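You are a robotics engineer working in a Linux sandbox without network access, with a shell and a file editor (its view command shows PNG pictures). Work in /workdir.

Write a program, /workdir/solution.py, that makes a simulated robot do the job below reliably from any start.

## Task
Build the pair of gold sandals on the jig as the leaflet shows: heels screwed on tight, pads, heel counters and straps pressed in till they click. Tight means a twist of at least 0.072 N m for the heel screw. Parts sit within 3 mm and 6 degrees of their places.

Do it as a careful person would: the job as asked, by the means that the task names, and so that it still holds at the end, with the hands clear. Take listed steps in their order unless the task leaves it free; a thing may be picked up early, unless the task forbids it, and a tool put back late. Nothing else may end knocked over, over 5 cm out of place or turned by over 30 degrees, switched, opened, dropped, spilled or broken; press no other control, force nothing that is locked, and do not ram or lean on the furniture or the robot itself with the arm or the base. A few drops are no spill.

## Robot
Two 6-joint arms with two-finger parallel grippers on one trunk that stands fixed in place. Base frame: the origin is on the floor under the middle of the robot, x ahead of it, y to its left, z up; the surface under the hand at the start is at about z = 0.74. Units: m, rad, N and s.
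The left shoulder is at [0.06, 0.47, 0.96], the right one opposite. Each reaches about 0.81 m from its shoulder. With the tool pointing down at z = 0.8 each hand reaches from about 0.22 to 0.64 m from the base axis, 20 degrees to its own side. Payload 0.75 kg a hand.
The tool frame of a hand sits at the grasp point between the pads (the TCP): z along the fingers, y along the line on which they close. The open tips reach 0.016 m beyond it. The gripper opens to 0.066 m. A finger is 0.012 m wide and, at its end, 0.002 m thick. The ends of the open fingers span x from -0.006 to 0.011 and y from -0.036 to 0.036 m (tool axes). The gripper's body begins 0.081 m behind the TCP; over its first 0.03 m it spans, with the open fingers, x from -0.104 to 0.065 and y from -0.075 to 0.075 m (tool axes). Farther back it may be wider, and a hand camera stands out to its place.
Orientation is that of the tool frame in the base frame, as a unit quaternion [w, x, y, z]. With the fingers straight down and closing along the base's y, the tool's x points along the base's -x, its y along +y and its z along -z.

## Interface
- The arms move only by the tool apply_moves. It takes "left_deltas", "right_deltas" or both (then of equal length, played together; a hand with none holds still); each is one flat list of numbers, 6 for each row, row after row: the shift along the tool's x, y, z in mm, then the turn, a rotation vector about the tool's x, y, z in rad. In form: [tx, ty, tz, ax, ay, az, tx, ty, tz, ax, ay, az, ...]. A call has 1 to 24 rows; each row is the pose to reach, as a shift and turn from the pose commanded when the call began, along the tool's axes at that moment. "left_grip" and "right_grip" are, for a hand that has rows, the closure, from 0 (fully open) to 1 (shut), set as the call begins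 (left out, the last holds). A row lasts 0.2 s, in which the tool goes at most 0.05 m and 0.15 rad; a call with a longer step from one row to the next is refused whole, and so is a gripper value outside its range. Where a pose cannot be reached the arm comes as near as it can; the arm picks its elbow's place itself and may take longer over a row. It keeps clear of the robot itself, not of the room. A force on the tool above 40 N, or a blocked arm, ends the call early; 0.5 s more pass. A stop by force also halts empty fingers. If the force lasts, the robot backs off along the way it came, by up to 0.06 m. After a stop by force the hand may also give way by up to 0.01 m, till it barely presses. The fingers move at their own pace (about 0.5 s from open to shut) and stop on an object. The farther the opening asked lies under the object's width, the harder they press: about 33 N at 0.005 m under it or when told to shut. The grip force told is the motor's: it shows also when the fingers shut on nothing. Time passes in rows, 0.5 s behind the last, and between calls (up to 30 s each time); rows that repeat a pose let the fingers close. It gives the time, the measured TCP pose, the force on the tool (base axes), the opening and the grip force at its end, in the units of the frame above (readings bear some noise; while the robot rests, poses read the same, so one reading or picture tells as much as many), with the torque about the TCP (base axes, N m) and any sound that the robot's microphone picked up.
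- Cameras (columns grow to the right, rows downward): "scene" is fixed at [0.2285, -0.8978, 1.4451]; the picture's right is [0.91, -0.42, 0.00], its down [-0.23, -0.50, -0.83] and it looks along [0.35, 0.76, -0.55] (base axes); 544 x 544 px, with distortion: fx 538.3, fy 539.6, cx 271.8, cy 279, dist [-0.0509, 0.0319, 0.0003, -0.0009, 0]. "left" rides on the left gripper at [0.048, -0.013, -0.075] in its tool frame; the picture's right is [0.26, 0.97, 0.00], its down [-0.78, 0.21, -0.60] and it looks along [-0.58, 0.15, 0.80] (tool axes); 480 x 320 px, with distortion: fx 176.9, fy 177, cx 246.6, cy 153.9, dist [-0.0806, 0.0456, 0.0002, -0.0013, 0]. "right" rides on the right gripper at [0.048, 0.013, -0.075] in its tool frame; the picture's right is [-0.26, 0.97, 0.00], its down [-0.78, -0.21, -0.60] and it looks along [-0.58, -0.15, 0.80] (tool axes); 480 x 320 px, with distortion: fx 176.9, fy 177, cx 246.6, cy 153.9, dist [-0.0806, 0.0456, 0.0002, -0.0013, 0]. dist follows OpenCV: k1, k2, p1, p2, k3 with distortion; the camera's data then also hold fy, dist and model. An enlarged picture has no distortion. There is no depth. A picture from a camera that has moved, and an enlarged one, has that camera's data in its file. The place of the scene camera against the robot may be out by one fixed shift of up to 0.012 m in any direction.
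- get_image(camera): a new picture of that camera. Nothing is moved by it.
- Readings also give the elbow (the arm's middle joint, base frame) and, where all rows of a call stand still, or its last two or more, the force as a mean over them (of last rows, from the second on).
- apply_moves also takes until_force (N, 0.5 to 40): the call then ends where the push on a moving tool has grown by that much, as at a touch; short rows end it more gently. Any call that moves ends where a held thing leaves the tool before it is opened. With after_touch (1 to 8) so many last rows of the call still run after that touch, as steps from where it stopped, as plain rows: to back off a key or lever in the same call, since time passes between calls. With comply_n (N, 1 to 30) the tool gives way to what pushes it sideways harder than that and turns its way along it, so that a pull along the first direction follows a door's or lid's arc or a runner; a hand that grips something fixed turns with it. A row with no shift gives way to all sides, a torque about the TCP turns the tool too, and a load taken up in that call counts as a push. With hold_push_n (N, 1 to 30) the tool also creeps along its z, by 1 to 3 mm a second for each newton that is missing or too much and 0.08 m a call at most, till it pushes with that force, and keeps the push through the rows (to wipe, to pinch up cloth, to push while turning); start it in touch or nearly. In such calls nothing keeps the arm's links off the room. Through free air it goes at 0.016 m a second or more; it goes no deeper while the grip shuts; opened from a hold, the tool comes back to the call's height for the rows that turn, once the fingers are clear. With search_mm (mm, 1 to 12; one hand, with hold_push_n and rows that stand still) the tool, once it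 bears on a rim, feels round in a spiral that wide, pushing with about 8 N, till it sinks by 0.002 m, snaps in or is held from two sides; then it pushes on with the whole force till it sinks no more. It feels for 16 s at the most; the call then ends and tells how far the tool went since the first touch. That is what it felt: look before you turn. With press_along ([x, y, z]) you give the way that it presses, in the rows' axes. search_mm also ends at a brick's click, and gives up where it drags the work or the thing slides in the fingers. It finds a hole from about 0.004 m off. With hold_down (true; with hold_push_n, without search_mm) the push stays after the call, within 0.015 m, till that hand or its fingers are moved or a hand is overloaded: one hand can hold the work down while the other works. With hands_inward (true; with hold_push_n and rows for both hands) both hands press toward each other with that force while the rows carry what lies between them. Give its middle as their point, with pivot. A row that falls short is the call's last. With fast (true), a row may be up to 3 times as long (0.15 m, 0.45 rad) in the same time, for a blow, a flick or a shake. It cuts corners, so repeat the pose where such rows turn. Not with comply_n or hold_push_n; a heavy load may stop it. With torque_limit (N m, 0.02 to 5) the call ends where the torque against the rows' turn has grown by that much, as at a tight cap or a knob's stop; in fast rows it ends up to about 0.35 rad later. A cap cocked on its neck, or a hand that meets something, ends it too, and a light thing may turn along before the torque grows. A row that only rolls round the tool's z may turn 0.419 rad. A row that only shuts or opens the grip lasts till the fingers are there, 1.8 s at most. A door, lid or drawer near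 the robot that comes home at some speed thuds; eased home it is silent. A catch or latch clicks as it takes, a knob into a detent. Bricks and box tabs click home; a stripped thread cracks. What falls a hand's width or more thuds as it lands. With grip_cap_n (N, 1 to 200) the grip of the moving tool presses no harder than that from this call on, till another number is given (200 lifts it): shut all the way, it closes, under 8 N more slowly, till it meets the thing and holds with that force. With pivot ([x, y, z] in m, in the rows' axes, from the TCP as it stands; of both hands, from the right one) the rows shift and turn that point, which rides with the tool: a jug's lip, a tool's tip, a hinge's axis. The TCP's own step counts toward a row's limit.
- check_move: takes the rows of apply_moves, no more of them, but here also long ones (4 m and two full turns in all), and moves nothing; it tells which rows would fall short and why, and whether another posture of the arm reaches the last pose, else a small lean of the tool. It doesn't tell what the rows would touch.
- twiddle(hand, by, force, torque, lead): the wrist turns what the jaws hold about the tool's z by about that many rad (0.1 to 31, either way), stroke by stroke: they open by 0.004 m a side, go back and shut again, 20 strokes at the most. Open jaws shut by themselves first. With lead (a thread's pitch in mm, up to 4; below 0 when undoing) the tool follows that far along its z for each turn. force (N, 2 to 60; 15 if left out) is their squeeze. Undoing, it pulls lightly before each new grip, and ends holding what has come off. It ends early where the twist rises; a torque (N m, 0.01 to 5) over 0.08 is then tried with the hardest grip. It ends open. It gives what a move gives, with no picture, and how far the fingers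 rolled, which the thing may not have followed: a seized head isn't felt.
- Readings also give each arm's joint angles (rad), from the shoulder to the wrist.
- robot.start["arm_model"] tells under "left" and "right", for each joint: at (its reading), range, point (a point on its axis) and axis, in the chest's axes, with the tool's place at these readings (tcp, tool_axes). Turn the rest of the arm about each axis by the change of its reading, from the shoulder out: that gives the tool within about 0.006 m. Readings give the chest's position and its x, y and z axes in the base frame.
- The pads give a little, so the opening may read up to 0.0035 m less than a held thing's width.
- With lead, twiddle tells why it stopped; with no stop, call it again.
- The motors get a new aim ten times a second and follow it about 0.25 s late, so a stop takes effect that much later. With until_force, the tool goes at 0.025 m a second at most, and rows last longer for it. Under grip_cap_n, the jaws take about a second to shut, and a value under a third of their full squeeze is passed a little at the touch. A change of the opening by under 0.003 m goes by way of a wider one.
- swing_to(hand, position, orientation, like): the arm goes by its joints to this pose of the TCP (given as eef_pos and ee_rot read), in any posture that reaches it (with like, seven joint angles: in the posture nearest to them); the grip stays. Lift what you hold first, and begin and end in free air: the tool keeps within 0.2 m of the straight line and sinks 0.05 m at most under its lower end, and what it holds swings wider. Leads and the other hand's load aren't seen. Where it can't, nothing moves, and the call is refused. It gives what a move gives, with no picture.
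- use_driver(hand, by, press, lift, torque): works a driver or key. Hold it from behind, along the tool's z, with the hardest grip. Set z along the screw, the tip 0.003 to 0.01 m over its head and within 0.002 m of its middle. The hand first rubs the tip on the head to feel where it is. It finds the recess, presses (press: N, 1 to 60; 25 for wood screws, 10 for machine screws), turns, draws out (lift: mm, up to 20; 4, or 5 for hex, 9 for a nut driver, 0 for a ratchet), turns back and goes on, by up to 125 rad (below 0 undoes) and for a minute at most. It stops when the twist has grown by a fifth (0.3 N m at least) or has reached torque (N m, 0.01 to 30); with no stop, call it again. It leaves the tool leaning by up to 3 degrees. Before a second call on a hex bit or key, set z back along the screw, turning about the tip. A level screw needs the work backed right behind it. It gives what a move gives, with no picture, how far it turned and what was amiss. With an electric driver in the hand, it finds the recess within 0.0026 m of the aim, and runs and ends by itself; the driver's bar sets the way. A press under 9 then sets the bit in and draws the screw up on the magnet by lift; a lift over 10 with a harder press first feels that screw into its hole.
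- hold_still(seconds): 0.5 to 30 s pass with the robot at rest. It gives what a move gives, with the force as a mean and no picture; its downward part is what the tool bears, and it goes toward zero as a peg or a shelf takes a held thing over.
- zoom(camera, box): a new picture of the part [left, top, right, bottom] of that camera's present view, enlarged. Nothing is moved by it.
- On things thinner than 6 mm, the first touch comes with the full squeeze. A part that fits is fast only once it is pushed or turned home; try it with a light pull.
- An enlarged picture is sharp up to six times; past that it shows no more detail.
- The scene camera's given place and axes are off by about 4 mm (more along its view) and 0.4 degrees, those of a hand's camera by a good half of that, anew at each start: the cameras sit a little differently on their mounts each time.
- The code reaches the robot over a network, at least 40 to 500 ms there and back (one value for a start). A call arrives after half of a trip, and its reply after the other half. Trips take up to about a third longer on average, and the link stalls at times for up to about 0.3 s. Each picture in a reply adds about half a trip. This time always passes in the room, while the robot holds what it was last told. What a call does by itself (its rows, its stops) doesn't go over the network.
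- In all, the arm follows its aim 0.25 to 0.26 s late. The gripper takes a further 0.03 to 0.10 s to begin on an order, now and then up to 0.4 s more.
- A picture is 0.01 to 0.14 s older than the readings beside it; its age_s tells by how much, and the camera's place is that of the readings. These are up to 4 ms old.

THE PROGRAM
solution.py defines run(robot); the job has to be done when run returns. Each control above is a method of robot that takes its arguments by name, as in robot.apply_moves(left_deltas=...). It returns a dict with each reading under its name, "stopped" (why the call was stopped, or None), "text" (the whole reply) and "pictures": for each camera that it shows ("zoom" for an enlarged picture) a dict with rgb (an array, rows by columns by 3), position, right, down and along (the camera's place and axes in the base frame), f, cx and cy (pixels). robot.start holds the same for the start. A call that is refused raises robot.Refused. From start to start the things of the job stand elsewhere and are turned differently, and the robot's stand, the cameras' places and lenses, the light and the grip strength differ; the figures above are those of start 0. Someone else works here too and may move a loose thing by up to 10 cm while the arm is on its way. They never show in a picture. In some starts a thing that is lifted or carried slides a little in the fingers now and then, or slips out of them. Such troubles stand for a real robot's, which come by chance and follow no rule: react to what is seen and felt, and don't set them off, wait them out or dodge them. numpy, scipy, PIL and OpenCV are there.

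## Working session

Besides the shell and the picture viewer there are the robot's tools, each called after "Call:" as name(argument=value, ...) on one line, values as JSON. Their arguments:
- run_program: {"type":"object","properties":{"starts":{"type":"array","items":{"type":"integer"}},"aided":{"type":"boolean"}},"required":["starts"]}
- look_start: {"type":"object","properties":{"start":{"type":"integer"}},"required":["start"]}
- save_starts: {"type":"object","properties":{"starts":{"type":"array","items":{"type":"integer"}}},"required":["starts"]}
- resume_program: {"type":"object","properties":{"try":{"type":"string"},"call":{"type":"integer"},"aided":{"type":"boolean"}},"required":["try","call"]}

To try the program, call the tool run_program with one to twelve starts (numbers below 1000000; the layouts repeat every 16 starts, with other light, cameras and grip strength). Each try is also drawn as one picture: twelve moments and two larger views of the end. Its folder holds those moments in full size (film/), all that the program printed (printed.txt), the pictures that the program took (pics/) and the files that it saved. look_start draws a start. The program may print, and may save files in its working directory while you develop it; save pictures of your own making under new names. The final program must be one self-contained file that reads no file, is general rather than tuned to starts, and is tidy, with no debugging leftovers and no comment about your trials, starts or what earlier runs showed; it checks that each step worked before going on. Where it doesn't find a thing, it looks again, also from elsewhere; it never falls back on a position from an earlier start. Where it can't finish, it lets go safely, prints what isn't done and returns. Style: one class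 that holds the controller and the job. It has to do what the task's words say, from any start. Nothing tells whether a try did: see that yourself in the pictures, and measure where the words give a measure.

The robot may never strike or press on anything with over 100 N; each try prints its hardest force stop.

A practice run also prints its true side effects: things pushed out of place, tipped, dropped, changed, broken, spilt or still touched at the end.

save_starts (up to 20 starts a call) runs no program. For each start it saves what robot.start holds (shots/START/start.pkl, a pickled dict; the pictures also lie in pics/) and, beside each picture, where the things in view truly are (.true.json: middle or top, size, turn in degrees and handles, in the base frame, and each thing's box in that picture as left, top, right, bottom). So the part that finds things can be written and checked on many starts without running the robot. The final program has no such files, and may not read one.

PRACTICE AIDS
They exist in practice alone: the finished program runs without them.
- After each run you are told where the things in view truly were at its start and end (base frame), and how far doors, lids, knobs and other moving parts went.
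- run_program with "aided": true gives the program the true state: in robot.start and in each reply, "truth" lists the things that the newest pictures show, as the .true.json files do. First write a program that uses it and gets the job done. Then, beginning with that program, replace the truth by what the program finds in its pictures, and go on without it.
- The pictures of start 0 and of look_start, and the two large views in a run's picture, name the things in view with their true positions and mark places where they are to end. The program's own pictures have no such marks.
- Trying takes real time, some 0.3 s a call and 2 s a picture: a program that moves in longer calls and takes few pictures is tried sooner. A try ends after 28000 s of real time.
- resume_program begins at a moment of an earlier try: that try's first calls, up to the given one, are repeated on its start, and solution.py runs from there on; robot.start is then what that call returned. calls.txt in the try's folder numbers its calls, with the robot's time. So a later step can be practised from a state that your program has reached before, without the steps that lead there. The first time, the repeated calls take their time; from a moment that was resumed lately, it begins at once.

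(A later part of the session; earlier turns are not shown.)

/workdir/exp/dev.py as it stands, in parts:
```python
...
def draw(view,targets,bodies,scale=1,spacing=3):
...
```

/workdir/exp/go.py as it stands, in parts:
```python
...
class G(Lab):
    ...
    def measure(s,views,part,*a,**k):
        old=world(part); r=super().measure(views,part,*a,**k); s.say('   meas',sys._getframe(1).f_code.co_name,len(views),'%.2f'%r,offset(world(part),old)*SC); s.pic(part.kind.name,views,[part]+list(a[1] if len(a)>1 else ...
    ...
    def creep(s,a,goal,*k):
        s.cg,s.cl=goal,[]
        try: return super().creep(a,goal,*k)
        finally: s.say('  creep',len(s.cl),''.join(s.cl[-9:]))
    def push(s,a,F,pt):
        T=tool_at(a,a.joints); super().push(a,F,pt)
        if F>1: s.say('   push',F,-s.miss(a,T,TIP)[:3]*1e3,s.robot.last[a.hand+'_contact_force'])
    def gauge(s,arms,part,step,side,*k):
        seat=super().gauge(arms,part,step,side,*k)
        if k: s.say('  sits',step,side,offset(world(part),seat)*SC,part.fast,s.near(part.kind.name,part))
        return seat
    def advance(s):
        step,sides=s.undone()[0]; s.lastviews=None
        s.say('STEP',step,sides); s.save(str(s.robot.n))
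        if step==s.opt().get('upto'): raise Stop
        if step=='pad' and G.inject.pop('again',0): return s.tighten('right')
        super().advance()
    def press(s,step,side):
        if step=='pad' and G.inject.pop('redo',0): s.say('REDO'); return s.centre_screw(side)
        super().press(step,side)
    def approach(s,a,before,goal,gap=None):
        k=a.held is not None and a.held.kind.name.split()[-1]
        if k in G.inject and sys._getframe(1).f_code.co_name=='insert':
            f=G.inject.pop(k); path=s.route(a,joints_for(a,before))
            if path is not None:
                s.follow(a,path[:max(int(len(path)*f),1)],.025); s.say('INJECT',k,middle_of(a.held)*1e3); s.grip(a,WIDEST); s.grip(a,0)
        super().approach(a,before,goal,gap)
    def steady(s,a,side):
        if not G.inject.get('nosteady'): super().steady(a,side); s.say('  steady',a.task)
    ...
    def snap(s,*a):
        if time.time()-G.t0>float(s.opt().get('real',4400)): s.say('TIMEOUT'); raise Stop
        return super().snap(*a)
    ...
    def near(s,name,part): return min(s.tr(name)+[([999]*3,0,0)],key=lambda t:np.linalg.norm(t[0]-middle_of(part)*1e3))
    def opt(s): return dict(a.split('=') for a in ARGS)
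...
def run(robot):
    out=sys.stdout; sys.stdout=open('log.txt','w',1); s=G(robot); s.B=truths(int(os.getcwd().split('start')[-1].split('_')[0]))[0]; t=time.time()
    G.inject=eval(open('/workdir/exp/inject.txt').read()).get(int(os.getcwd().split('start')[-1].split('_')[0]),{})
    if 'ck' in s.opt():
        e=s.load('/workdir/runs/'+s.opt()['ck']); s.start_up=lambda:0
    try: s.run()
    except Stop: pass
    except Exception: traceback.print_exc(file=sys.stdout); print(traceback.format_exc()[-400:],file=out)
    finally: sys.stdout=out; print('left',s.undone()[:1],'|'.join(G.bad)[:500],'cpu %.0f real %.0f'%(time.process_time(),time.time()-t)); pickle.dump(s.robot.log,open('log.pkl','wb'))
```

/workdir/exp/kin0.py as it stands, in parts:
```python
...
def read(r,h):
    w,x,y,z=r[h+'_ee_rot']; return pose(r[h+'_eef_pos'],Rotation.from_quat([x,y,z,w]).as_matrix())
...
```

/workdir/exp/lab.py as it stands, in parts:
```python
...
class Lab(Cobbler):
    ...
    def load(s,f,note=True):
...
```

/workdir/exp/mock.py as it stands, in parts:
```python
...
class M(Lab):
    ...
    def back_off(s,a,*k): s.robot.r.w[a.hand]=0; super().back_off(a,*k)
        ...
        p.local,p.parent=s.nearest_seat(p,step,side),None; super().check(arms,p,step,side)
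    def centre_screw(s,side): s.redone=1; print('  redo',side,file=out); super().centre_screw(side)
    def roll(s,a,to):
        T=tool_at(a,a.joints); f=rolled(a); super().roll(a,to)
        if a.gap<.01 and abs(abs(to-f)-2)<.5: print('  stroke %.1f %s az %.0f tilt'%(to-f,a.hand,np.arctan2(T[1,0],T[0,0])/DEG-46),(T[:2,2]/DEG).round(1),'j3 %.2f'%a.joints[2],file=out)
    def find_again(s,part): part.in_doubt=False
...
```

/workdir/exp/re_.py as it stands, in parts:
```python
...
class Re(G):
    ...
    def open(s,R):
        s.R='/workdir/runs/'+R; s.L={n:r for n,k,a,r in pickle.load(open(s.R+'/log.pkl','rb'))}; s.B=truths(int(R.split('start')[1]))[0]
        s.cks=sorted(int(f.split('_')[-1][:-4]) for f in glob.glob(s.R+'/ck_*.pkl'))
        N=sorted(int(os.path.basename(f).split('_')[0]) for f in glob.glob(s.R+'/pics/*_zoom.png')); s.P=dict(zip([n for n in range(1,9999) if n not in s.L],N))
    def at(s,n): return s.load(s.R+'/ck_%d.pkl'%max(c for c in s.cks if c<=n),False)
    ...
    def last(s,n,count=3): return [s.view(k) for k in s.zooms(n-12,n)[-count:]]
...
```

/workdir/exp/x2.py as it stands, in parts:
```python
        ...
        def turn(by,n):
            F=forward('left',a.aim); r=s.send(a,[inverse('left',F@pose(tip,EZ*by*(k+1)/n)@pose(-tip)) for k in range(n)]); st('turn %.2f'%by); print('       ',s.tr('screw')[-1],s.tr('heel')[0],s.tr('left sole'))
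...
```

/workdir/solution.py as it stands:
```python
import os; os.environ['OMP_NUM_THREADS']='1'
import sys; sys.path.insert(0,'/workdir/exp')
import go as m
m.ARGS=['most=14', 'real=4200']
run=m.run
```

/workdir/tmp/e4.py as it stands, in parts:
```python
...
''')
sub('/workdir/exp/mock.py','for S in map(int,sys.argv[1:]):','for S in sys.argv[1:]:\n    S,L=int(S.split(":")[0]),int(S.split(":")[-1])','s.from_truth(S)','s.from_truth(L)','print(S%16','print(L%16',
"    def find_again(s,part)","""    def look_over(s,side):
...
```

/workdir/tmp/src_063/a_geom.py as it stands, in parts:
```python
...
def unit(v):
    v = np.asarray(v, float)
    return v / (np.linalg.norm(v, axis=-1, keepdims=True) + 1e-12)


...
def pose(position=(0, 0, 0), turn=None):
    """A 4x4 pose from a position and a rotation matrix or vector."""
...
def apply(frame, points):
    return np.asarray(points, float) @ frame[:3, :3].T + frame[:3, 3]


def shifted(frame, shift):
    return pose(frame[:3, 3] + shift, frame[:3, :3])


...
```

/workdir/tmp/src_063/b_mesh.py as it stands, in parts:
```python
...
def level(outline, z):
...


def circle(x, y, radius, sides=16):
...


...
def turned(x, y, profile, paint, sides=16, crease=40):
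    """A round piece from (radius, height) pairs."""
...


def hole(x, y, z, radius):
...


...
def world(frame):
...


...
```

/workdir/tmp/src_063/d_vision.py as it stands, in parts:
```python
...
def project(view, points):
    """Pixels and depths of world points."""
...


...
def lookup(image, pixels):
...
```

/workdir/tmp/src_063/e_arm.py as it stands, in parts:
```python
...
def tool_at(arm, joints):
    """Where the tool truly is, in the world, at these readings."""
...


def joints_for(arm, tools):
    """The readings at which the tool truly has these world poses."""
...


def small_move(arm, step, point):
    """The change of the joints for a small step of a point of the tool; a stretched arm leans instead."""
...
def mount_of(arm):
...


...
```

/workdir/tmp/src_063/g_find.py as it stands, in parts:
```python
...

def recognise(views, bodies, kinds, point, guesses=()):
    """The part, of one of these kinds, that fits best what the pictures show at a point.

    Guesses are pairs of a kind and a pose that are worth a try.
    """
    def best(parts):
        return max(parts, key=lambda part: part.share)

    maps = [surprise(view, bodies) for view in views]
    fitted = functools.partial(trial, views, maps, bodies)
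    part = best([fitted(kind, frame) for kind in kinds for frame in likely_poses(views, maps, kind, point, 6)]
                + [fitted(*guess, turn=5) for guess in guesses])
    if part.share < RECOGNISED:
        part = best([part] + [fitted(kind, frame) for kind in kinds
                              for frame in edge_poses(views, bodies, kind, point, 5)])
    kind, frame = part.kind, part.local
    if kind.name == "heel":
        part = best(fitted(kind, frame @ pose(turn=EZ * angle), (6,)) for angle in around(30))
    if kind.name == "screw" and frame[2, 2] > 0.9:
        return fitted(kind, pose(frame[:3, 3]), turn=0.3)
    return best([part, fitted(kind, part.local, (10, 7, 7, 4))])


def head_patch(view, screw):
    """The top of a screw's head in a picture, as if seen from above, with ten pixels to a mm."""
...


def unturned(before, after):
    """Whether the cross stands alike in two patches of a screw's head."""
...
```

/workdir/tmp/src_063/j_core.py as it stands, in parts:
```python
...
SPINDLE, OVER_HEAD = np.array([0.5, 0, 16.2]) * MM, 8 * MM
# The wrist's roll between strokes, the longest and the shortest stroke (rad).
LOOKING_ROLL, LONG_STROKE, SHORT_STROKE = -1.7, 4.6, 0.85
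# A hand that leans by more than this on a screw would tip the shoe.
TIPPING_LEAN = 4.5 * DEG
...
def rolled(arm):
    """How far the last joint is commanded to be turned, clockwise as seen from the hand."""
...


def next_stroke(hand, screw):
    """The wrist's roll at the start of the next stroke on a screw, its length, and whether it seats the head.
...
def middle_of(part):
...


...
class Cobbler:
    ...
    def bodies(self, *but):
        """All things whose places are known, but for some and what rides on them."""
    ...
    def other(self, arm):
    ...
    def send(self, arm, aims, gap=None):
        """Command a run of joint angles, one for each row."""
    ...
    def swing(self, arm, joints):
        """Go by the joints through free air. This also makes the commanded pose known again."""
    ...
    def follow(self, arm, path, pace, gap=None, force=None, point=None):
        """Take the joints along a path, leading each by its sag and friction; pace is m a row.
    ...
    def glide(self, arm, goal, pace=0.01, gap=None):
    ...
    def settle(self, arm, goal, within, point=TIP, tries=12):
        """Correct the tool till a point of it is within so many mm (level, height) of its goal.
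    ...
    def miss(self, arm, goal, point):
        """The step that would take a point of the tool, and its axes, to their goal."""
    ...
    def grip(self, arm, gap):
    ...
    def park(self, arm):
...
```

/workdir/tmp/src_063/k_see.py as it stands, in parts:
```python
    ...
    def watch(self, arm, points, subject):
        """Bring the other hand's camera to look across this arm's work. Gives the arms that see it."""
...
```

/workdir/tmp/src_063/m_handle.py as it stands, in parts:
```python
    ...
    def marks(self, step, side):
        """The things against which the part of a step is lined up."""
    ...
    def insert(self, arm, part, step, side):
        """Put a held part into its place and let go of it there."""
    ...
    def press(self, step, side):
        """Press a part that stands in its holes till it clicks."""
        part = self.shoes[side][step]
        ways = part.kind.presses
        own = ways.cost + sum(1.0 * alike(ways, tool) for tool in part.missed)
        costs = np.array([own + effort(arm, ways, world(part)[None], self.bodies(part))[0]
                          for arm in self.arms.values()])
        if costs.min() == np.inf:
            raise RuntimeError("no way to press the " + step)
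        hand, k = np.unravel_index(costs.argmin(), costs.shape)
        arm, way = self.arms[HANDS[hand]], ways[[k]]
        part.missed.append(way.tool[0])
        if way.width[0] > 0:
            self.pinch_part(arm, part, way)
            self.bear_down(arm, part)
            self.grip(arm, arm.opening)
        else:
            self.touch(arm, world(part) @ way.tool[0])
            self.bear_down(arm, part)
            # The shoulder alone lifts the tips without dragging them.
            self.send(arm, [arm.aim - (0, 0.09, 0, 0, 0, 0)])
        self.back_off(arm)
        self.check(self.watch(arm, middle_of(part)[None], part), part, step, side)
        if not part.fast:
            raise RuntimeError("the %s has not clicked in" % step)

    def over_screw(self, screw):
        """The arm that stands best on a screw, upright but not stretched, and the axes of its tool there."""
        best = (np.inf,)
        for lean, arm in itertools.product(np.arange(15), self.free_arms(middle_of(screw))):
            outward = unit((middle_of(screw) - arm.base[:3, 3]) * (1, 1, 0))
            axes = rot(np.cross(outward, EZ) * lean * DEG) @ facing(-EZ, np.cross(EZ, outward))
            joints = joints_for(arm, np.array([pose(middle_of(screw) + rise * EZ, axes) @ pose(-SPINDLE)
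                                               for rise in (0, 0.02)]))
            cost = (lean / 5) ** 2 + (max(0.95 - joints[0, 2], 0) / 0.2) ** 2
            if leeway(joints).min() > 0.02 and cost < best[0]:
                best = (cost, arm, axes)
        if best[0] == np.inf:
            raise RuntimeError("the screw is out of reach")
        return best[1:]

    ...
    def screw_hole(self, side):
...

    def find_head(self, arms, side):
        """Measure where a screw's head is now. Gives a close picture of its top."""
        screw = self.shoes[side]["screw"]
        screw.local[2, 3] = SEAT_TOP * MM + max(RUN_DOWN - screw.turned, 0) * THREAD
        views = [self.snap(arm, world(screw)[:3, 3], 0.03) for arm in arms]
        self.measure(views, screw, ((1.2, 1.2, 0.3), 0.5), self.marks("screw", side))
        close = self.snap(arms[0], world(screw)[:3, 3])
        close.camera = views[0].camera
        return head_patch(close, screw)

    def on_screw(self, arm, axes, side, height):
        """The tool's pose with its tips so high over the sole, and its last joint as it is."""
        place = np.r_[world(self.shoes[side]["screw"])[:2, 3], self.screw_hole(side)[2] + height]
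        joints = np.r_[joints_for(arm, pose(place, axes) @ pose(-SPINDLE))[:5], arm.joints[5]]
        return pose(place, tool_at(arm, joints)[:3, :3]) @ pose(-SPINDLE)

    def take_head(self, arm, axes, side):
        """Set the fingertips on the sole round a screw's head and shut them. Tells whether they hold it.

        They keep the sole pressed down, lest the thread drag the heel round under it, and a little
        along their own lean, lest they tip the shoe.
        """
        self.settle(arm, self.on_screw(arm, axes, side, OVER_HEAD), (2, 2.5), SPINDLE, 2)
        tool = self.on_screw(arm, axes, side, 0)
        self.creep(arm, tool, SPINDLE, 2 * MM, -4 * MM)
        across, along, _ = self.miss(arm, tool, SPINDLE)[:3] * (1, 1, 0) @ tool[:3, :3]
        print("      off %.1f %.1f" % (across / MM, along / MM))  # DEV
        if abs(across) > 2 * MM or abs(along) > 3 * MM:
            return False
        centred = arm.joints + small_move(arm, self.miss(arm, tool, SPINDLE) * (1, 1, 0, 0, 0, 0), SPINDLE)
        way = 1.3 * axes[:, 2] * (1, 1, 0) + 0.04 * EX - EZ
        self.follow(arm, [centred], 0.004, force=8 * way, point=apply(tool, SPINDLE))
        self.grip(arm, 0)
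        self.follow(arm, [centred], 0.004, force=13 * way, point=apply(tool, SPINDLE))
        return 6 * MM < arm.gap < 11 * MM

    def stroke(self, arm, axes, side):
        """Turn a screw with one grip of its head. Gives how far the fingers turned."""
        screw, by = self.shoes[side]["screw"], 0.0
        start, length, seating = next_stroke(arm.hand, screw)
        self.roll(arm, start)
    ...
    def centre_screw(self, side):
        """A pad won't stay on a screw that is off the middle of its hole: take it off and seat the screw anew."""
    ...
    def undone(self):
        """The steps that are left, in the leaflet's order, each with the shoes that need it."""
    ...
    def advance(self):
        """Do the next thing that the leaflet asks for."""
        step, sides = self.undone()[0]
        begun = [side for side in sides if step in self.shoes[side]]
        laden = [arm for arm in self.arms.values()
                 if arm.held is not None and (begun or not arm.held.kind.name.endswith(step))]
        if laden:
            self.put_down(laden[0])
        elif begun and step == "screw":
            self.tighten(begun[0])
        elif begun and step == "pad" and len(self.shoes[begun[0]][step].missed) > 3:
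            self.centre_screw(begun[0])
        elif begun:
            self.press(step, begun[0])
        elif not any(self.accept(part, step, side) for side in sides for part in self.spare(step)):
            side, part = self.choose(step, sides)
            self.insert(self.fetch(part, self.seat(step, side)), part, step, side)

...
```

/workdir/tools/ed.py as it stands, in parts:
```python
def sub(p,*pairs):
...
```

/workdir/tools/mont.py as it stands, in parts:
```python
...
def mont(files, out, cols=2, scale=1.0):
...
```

```bash
cd /workdir/exp; cat > pf.py <<'E'
from re_ import *
r=None; ims=[]
for R,n,p in (('063_start98',1431,(-120,-341,13)),('063_start98',1448,(-120,-340,12)),('063_start98',1617,(-118,340,13)),('063_start98',1759,(-121,340,13)),('063_start94',1452,(-21,-160,12)),('063_start94',1616,(-20,209,13))):
    if r is None: r=Re(R)
    else: r.open(R)
    r.at(n); V=r.last(n,3); p=np.array(p)*MM
    for q in r.parts:
        if q.kind.name=='pad' and np.linalg.norm(middle_of(q)-p)<.03: q.lost=True
    f=recognise(V,r.bodies(),[r.kinds['pad']],p); top=f.local@pose(5.4*MM*EZ*(f.local[2,2]>0))
    print(n,'%.2f %.1f'%(f.share,f.local[2,2]))
    for v in V: print('   ',[np.round(np.percentile(lookup(v.smooth,project(v,apply(top,level(circle(0,0,k,24),0)*MM))[0]).mean(-1),(10,50,90))).astype(int).tolist() for k in (2,3.5,4.5,7,10)])
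    ims+=[draw(v,[f],r.bodies(),spacing=9) for v in V]
mont(ims,'/workdir/tmp/a.png',6,.5)
E
python pf.py
```

```text
1431 1.08 1.0
    [[217, 218, 218], [217, 218, 219], [217, 218, 219], [215, 218, 220], [210, 213, 219]]
    [[228, 229, 230], [228, 229, 229], [228, 229, 229], [224, 228, 229], [219, 224, 227]]
    [[224, 224, 225], [224, 224, 225], [224, 224, 225], [223, 224, 225], [216, 221, 228]]
1448 0.76 1.0
    [[216, 218, 219], [217, 219, 220], [218, 219, 221], [217, 220, 221], [214, 219, 221]]
    [[220, 221, 221], [218, 220, 221], [218, 220, 221], [214, 220, 221], [210, 217, 220]]
    [[224, 224, 225], [224, 224, 225], [224, 225, 225], [223, 224, 226], [221, 223, 226]]
1617 1.01 -1.0
    [[46, 123, 176], [49, 86, 183], [59, 125, 205], [176, 223, 225], [222, 224, 226]]
    [[56, 121, 162], [59, 84, 171], [67, 93, 169], [184, 214, 216], [213, 214, 216]]
    [[78, 118, 173], [79, 92, 178], [84, 168, 190], [223, 229, 234], [228, 231, 235]]
1759 0.98 1.0
    [[49, 92, 154], [57, 72, 177], [68, 119, 181], [222, 226, 232], [221, 228, 233]]
    [[77, 138, 173], [65, 102, 174], [68, 139, 192], [202, 224, 226], [223, 225, 226]]
    [[51, 129, 189], [56, 90, 191], [70, 96, 207], [193, 235, 239], [235, 238, 241]]
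1452 1.04 1.0
    [[221, 222, 222], [221, 222, 222], [220, 221, 223], [219, 222, 224], [214, 220, 225]]
    [[226, 227, 227], [226, 227, 227], [226, 226, 227], [226, 226, 227], [224, 226, 226]]
    [[229, 231, 232], [229, 230, 232], [229, 230, 233], [227, 230, 233], [220, 227, 231]]
1616 1.02 -1.0
    [[70, 142, 209], [78, 97, 214], [90, 118, 211], [234, 252, 252], [250, 252, 253]]
    [[58, 142, 197], [74, 87, 212], [87, 115, 214], [240, 252, 253], [252, 252, 253]]
    [[90, 142, 192], [93, 107, 198], [95, 119, 197], [237, 243, 243], [240, 244, 244]]
```

View /workdir/tmp/a.png

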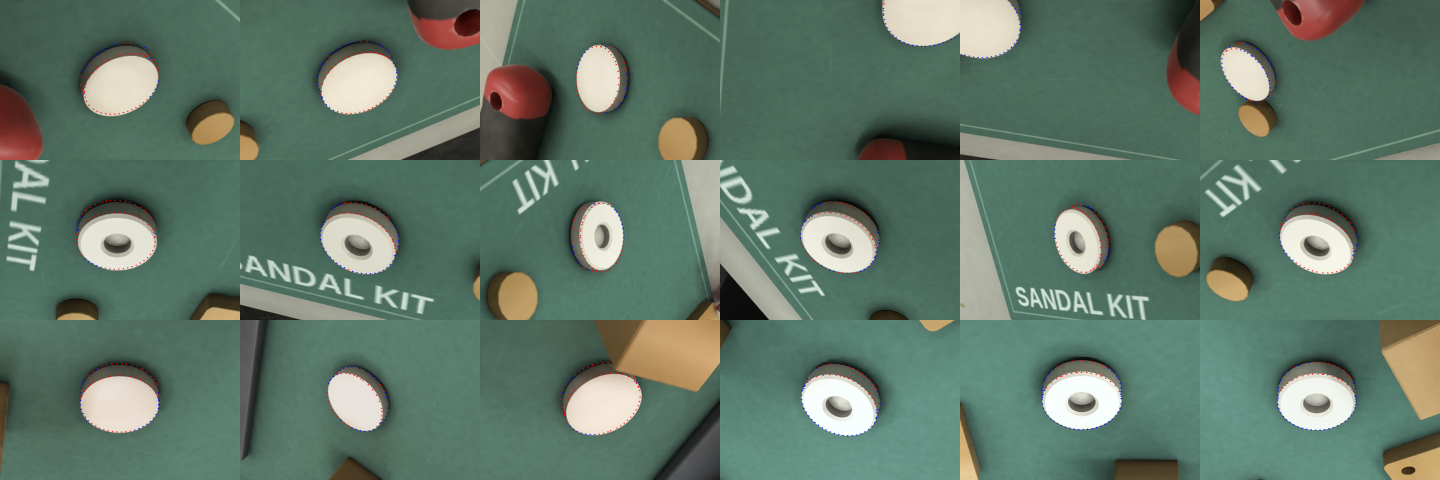

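```bash
cd /workdir; echo '{}' > exp/inject.txt; python - <<'E'
import sys; sys.path.insert(0,'tools')
from ed import sub
sub('g','def recognise(views','''def upside_down(views, pad):
    """Whether the pictures show a pad's dark recess on the face that was taken for its top, or the other way round."""
    votes = 0
    for view in views:
        towards = unit(apply(inv(pad.local), world(view.camera)[:3, 3]) - pad.shape.middle)[2]
        face = pad.local @ pose(2 * pad.shape.middle * (towards > 0))
        inner, outer = (lookup(view.smooth, project(view, apply(face, level(circle(0, 0, radius, 24), 0)))[0]).mean(-1)
                        for radius in (3.5 * MM, 10 * MM))
        votes += towards * (1 if np.percentile(inner, 10) < 0.7 * np.median(outer) else -1)
    return votes > 0


def recognise(views''',
'''    return best([part, fitted(kind, part.local, (10, 7, 7, 4))])''','''    if kind.name == "pad" and upside_down(views, part):
        part.local = frame @ pose(2 * kind.shape.middle, EX * math.pi)
    return best([part, fitted(kind, part.local, (10, 7, 7, 4))])''')
sub('j','def next_stroke(hand, screw):…def idle','',
'''# The wrist's roll between strokes, the longest and the shortest stroke (rad).
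LOOKING_ROLL, LONG_STROKE, SHORT_STROKE = -1.7, 4.6, 0.85
''','''# The wrist's roll at which a stroke starts, the longest and the shortest stroke (rad).
STROKE_START, LONG_STROKE, SHORT_STROKE = {"left": -2.95, "right": -1.7}, 4.6, 0.85
''')
sub('m','    def centre_screw(self, side):…    # ------------------------------------------------------------ the job','',
'''        elif begun and step == "pad" and len(self.shoes[begun[0]][step].missed) > 3:
            self.centre_screw(begun[0])
''','',
'    def find_head(self, arms, side):…    # ------------------------------------------------------------ the job','''    def find_head(self, arms, side):
        """Measure where a screw's head is now. Gives a close picture of its top."""
        screw = self.shoes[side]["screw"]
        screw.local[2, 3] = SEAT_TOP * MM + max(RUN_DOWN - screw.turned, 0) * THREAD
        views = [self.snap(arm, world(screw)[:3, 3], 0.03) for arm in arms]
        self.measure(views, screw, ((1.2, 1.2, 0.3), 0.5), self.marks("screw", side))
        close = self.snap(arms[0], world(screw)[:3, 3])
        close.camera = views[0].camera
        return head_patch(close, screw)

    def look_along_shoe(self, arm):
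        """Roll the hand till its camera looks from the heel towards the toe."""
        x, y, _ = tool_at(arm, arm.joints)[:3, :2] @ mount_of(arm)[:2, 3]
        self.roll(arm, (rolled(arm) + math.atan2(y, x)) % (2 * math.pi) - math.pi)

    def on_screw(self, arm, axes, screw, height):
        """The tool's pose with its tips so high over the sole round a screw, and its last joint as it is."""
        place = np.r_[world(screw)[:2, 3], screw.floor + height]
        joints = np.r_[joints_for(arm, pose(place, axes) @ pose(-SPINDLE))[:5], arm.joints[5]]
        return pose(place, tool_at(arm, joints)[:3, :3]) @ pose(-SPINDLE)

    def take_head(self, arm, axes, screw, height):
        """Shut the fingers on a screw's head, with their tips at a height or on the sole. Tells whether they hold it.

        They press down, lest the thread drag the heel round, and a little along their own lean,
        lest they tip the shoe.
        """
        self.settle(arm, self.on_screw(arm, axes, screw, OVER_HEAD), (2, 2.5), SPINDLE, 2)
        tool = self.on_screw(arm, axes, screw, height)
        left = self.creep(arm, tool, SPINDLE, *((0.5 * MM, 0.5 * MM) if height else (2 * MM, -4 * MM)))
        if not height:
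            screw.floor += np.clip(left, -3 * MM, 2 * MM)
        across, along, _ = self.miss(arm, tool, SPINDLE)[:3] * (1, 1, 0) @ tool[:3, :3]
        print("      off %.1f %.1f" % (across / MM, along / MM))  # DEV
        if abs(across) > 2 * MM or abs(along) > 3 * MM:
            return False
        centred = arm.joints + small_move(arm, self.miss(arm, tool, SPINDLE) * (1, 1, 0, 0, 0, 0), SPINDLE)
        way = 1.3 * axes[:, 2] * (1, 1, 0) + 0.04 * EX - EZ
        if not height:
            self.follow(arm, [centred], 0.004, force=8 * way, point=apply(tool, SPINDLE))
        self.grip(arm, 0)
        self.z0 = apply(tool_at(arm, arm.joints), SPINDLE)[2] - screw.floor  # DEV
        self.follow(arm, [centred], 0.004, force=(self.FREE if height else 13) * way, point=apply(tool, SPINDLE))
        self.z1 = apply(tool_at(arm, arm.joints), SPINDLE)[2] - screw.floor  # DEV
        return 6 * MM < arm.gap < 11 * MM

    FREE, z0, z1 = 13, 0, 0

    def stroke(self, arm, axes, screw, height):
        """Turn a screw on, near its end only by an eighth of a turn. Gives how far the fingers turned."""
        by = 0.0
        self.roll(arm, STROKE_START[arm.hand])
        if self.take_head(arm, axes, screw, height):
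            start = rolled(arm)
            # The robot ends the move if the head slips out of the fingers.
            with contextlib.suppress(RuntimeError):
                self.roll(arm, start + np.clip(RUN_DOWN + 2 - screw.turned, SHORT_STROKE, LONG_STROKE))
            by = rolled(arm) - start
        screw.turned += by
        self.z2 = apply(tool_at(arm, arm.joints), SPINDLE)[2] - screw.floor  # DEV
        self.g2 = arm.gap  # DEV
        self.follow(arm, [arm.joints], 0.004, arm.opening)
        self.glide(arm, self.on_screw(arm, axes, screw, OVER_HEAD), 0.004)
        if not arm.aim_known:
            self.swing(arm, arm.joints)
        self.look_along_shoe(arm)
        return by

    def tighten(self, side):
        """Run a screw down with the fingers, till its cross has twice stayed behind their hardest grip.

        The twist at which they slip lies well over the one asked for. The pad holds only on a head near
        the middle of its hole. Fingertips that rest on the sole drag it to the left, and where they
        don't, the thread drags it to the right: each stroke is made in the way that centres the head.
        """
        screw = self.shoes[side]["screw"]
        arm, axes = self.over_screw(screw)
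        over, screw.floor = pose(world(screw)[:3, 3], axes) @ pose(-SPINDLE), self.screw_hole(side)[2]
        arm.task, arm.opening, helper, self.shaken = "turning", 0.018, self.other(arm), True
        self.approach(arm, shifted(over, 0.016 * EZ), over, arm.opening)
        self.look_along_shoe(arm)
        self.settle(arm, self.on_screw(arm, axes, screw, OVER_HEAD), (2, 2.5), SPINDLE, 2)
        shank = self.screw_hole(side) + np.outer((2, 5, 8), MM * EZ)
        arms = self.watch(arm, shank, screw)
        head, slips, by = self.find_head(arms, side), 0, 0
        print("      lean %.0f" % (math.acos(min(-axes[2, 2], 1)) / DEG), arm.hand)  # DEV
        if np.hypot(*axes[:2, 2]) > TIPPING_LEAN:
            self.steady(helper, side)
        for _ in range(22):
            left = RUN_DOWN - screw.turned
            clear = by > 2 and left > 0 and screw.local[1, 3] < (0.1 if left > LONG_STROKE else 0.4) * MM
            by = self.stroke(arm, axes, screw, clear * np.clip(left * THREAD, 1.9 * MM, 3.5 * MM))
            before, head = head, self.find_head(arms[:1] if helper.task else arms, side)
            print("      %.1f %s %.1f z %.1f %.1f %.1f y %.2f" % (screw.turned, "PF"[int(clear)], self.g2 / MM, self.z0 / MM, self.z1 / MM, self.z2 / MM, screw.local[1, 3] / MM), self.near("screw", screw), self.near("heel", screw)[1:])  # DEV
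            slips += abs(by - SHORT_STROKE) < 0.2 and unturned(before, head)
            if slips == 2 or screw.turned > RUN_DOWN + 9:
                break
        self.back_off(arm, 0.025)
        if helper.task:
            self.back_off(helper, 0.08)
            arms = self.watch(arm, shank, screw)
        arm.task = helper.task = None
        self.gauge(arms, screw, "screw", side, ((1.5, 1.5, 3), 1))
        proud = screw.local[2, 3] - SEAT_TOP * MM
        if slips < 2 or proud > 1.3 * MM:
            screw.turned = RUN_DOWN - proud / THREAD
            raise RuntimeError("the screw does not get tight")
        screw.local, screw.fast = pose(SEAT_TOP * MM * EZ), True

''',
'''            # The shoulder alone lifts the tips without dragging them.
            self.send(arm, [arm.aim - (0, 0.09, 0, 0, 0, 0)])
''','''            self.leave(arm, part)
''',
'    def over_screw(self','''    def leave(self, arm, part):
        lead = apply(world(part), part.kind.lead)
        if part.kind.name == "pad":
            if len(part.missed) % 2 == 0:
                self.follow(arm, [arm.joints], 0.004, force=-15 * EZ, point=lead)
            self.push(arm, 3.5, lead)
        self.grip(arm, arm.opening)

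    def over_screw(self''')
sub('/workdir/exp/go.py',"        if step=='pad' and G.inject.pop('again',0): return s.tighten('right')\n",'',
'    def press(s,step,side):…    def approach','''    def undone(s):
        k=s.opt().get('only'); return [(a,b) for a,b in [(a,[x for x in b if k in(None,x)]) for a,b in super().undone()] if b]
''',
"    try: s.run()\n","""    if 'surveyed' in s.opt():
        import glob
        S=int(os.getcwd().split('start')[-1].split('_')[0]); s.load(min(glob.glob('/workdir/runs/%s_start%d/ck_*'%(s.opt()['surveyed'],S)),key=lambda f:int(f.split('_')[-1][:-4]))); s.robot.n=0; s.FREE=(13,8)[S%2]
        s.start_up=lambda:[s.swing(a,a.joints) for a in s.arms.values()]+[s.park(a) for a in s.arms.values()]
    try: s.run()
""")
sub('/workdir/exp/mock.py',"    def centre_screw(s,side): s.redone=1; print('  redo',side,file=out); super().centre_screw(side)\n",'')
E
diff <(sed -n '/def press/,/def over_screw/p' tmp/src_059/m_handle.py) <(sed -n '/def press/,/def over_screw/p' src/m_handle.py); sed -n '/def bear_down/,/def accept/p' tmp/src_059/m_handle.py; python tools/build.py; cat exp/mock.py; cd exp; python pf.py | grep -v '^  '
```

```text
6c6,7
<         costs = np.array([own + effort(arm, ways, world(part)[None], self.bodies(part))[0] for arm in self.arms.values()])
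---
>         costs = np.array([own + effort(arm, ways, world(part)[None], self.bodies(part))[0]
>                           for arm in self.arms.values()])
13a15,16
>             self.bear_down(arm, part)
>             self.grip(arm, arm.opening)
16,17c19,20
<         self.bear_down(arm, part)
<         self.grip(arm, arm.opening)
---
>             self.bear_down(arm, part)
>             self.leave(arm, part)
21a25,32
> 
>     def leave(self, arm, part):
>         lead = apply(world(part), part.kind.lead)
>         if part.kind.name == "pad":
>             if len(part.missed) % 2 == 0:
>                 self.follow(arm, [arm.joints], 0.004, force=-15 * EZ, point=lead)
>             self.push(arm, 3.5, lead)
>         self.grip(arm, arm.opening)
    def bear_down(self, arm, part):
        """Press on a part harder and harder till it clicks. A light push stays, for letting go."""
        start = tool_at(arm, arm.joints)
        for force in (2, 5, 8, 11, 14, 17, 20):
            if not part.fast and apart(tool_at(arm, arm.joints), start)[0] < 5 * MM:
                self.push(arm, force, apply(world(part), part.kind.lead))
        self.push(arm, 3.5, apply(world(part), part.kind.lead))

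    def accept(self, part, step, side, leniency=1.0):
# offline run of the whole job with an ideal robot and no vision: finds exceptions, missing routes and plans. args: starts (with tmp/partsS.pkl)
from lab import *
import traceback
class Bot:
    class Refused(Exception): pass
    def __init__(s,S):
        s.start=pickle.load(open('/workdir/shots/0/start.pkl','rb')); s.q={h:read_joints(h,s.start) for h in HANDS}
        s.cmd={h:forward(h,s.q[h]+lag(h,s.q[h])[0]) for h in HANDS}; s.gap={h:.066 for h in HANDS}; s.w={h:0 for h in HANDS}; s.t=0; s.sound=''
    def reply(s):
        r=dict(stopped=None,text=s.sound,clock=s.t); s.sound=''
        for h in HANDS:
            a=inverse(h,s.cmd[h]); sag,fr=lag(h,a); s.q[h]=np.clip(s.q[h],a-sag-fr,a-sag+fr); T=forward(h,s.q[h]); x,y,z,w=Rotation.from_matrix(T[:3,:3]).as_quat()
            r.update({h+'_eef_pos':T[:3,3]+shoulder_of(h),h+'_ee_rot':[w,x,y,z],h+'_joint angles':np.insert(s.q[h],2,0),h+'_finger_gap':max(s.gap[h],s.w[h]),h+'_finger_force':0,h+'_moment':[0,0,0],h+'_contact_force':[0,0,0]})
        return r
    def apply_moves(s,**k):
        for h in HANDS:
            if h+'_deltas' in k:
                d=np.reshape(k[h+'_deltas'],(-1,6)); assert 0<len(d)<=24 and np.isfinite(d).all(); c=s.cmd[h]; p=np.eye(4)
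                for r in d:
                    n=pose(r[:3]*MM,r[3:]); a,b=apart(n,p); assert a<=.05 and (b<=.15 or b<=.419 and abs(r[3:5]).max()<1e-6),(a,b); p=n
                    s.cmd[h]=c@n; a=inverse(h,s.cmd[h]); sag,fr=lag(h,a); s.q[h]=np.clip(s.q[h],a-sag-fr,a-sag+fr)
                s.t+=.2*len(d)+.8
            if h+'_grip' in k: s.gap[h]=.066*(1-k[h+'_grip'])
        return s.reply()
    def swing_to(s,hand,position,orientation,like):
        w,x,y,z=orientation; s.cmd[hand]=pose(position-shoulder_of(hand),Rotation.from_quat([x,y,z,w]).as_matrix()); return s.reply()
    def zoom(s,**k): return dict(pictures=dict(zoom=s.start['pictures']['left']))
class M(Lab):
    def find_board(s): pass
    def near(s,*a): return (0,0,0)
    def survey(s,arm): return s.snap(arm)
    def measure(s,views,part,*a,**k):
        if part.kind.name=='screw' and part.turned>37: part.local[2,3]=SEAT_TOP*MM
        return 1.0
    def comb(s,*a):
        for n,f in s.P:
            if 'sole' not in n and n!='pad': s.inspect(f[:3,3],.04,3); s.add_part(n,f)
    def pinch_part(s,a,p,g): s.robot.r.w[a.hand]=g.width[0]; super().pinch_part(a,p,g)
    def take_head(s,a,*k): s.robot.r.w[a.hand]=.0085; return super().take_head(a,*k)
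    def back_off(s,a,*k): s.robot.r.w[a.hand]=0; super().back_off(a,*k)
    def push(s,a,F,pt):
        if F==5 and not (os.environ.get('POP') and s.undone()[0][0]=='pad' and not hasattr(s,'redone')): s.robot.r.sound='heard: snap'
        super().push(a,F*.1,pt)
    def find_head(s,arms,side): super().find_head(arms,side); return s.shoes[side]['screw'].turned
    def over_screw(s,sc):
        r=super().over_screw(sc); print('  lean %.0f'%(np.arccos(min(1,-r[1][2,2]))/DEG),file=out); return r
    def steady(s,a,side): super().steady(a,side); print('  steady',a.task,file=out)
    def look_over(s,side):
        if os.environ.get('KICK') in s.shoes[side] and not hasattr(s,'kicked'): s.kicked=1; p=s.shoes[side]['sole']; p.local=nudged(p.local,np.array([0,0,0,0,0,.2*SIDE[side]])); print('  kicked',file=out)
        super().look_over(side)
    def pick(s,a,p,g):
        if hasattr(s,'kicked'): print('  pick',p.kind.name,file=out)
        super().pick(a,p,g)
    def check(s,arms,p,step,side):
        w=offset(world(p),s.nearest_seat(p,step,side))/np.repeat([MM,DEG],3)
        if abs(w).max()>1.2: print('  off',step,w.round(1),file=out)
        p.local,p.parent=s.nearest_seat(p,step,side),None; super().check(arms,p,step,side)
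    def roll(s,a,to):
        T=tool_at(a,a.joints); f=rolled(a); super().roll(a,to)
        if a.gap<.01 and abs(abs(to-f)-2)<.5: print('  stroke %.1f %s az %.0f tilt'%(to-f,a.hand,np.arctan2(T[1,0],T[0,0])/DEG-46),(T[:2,2]/DEG).round(1),'j3 %.2f'%a.joints[2],file=out)
    def find_again(s,part): part.in_doubt=False
    def plan(s,part,goal):
        c,run=super().plan(part,goal)
        if c>7 or 'sole' in part.kind.name and (c>4 or run[0][1].width[0]<.02): print('  plan',part.kind.name,'%.1f'%c,'>'.join('%s%.0f'%(a.hand[0],g.width[0]*1e3) for a,g,f in run),file=out)
        return c,run
    def mishap(s):
        print(' MISHAP',s.undone()[0],sys.exc_info()[1],[f.name for f in traceback.extract_tb(sys.exc_info()[2])][1:],file=out); s.bad+=1
        if s.bad>5: raise KeyError
built.unturned=lambda a,b:a>38.5
built.find_leaflet=lambda *a:None
out=sys.stdout; sys.stdout=open(os.devnull,'w')
for S in sys.argv[1:]:
    S,L=int(S.split(":")[0]),int(S.split(":")[-1])
    s=M(Bot(S)); s.bad=0; s.P,F=pickle.load(open(f'/workdir/tmp/parts{S}.pkl','rb')); keep=s.parts; s.from_truth(L); s.parts=keep; s.leaflet.local=F; s.leaflet.shape=leaflet_shape(220); t=time.time()
    try: s.run()
    except KeyError: pass
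    except Exception: traceback.print_exc(file=out)
    print(L%16,'left',s.undone()[:1],'calls',s.robot.n,'t %.0f cpu %.0f'%(s.robot.r.t,time.time()-t),file=out,flush=True)
1431 1.08 1.0
1448 0.76 1.0
1617 1.01 -1.0
1759 0.98 -1.0
1452 1.04 1.0
1616 1.02 -1.0
```

```bash
cd /workdir/exp; (timeout 75 python - <<'E'
import sys; sys.argv=['mock','22']
src=open('mock.py').read().replace("sys.stdout=open(os.devnull,'w')","pass").replace("    def find_again(s,part)","    def advance(s):\n        if s.undone()[0][0]=='counter': raise KeyError\n        super().advance()\n    def find_again(s,part)")
exec(src)
E
) | grep -v "off " | cut -c1-100 | tail -32; cd ..; python tools/build.py go surveyed=063 only=left upto=counter most=7 real=1500; cat solution.py
```

```text
   #960 apply_moves: 
   #961 apply_moves: 
   #962 apply_moves: 
   #963 apply_moves: 
   #964 apply_moves: 
   #965 apply_moves: 
   #966 apply_moves: 
   #968 apply_moves: 
   #969 apply_moves: 
   #971 apply_moves: 
   #972 apply_moves: 
   #975 apply_moves: 
   #976 apply_moves: 
   #977 apply_moves: 
   #978 apply_moves: 
   #979 apply_moves: 
   #980 apply_moves: 
   #981 apply_moves: 
   #982 apply_moves: 
   #983 apply_moves: 
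   #984 apply_moves: 
   #985 apply_moves: 
   #986 apply_moves: 
   #987 apply_moves: 
   #988 apply_moves: 
   #989 apply_moves: 
   #990 apply_moves: 
   #991 apply_moves: heard: snap
   #992 apply_moves: 
   #993 apply_moves: 
   #994 apply_moves: 
6 left [('counter', ['left', 'right'])] calls 994 t 1312 cpu 53
import os; os.environ['OMP_NUM_THREADS']='1'
import sys; sys.path.insert(0,'/workdir/exp')
import go as m
m.ARGS=['surveyed=063', 'only=left', 'upto=counter', 'most=7', 'real=1500']
run=m.run
```

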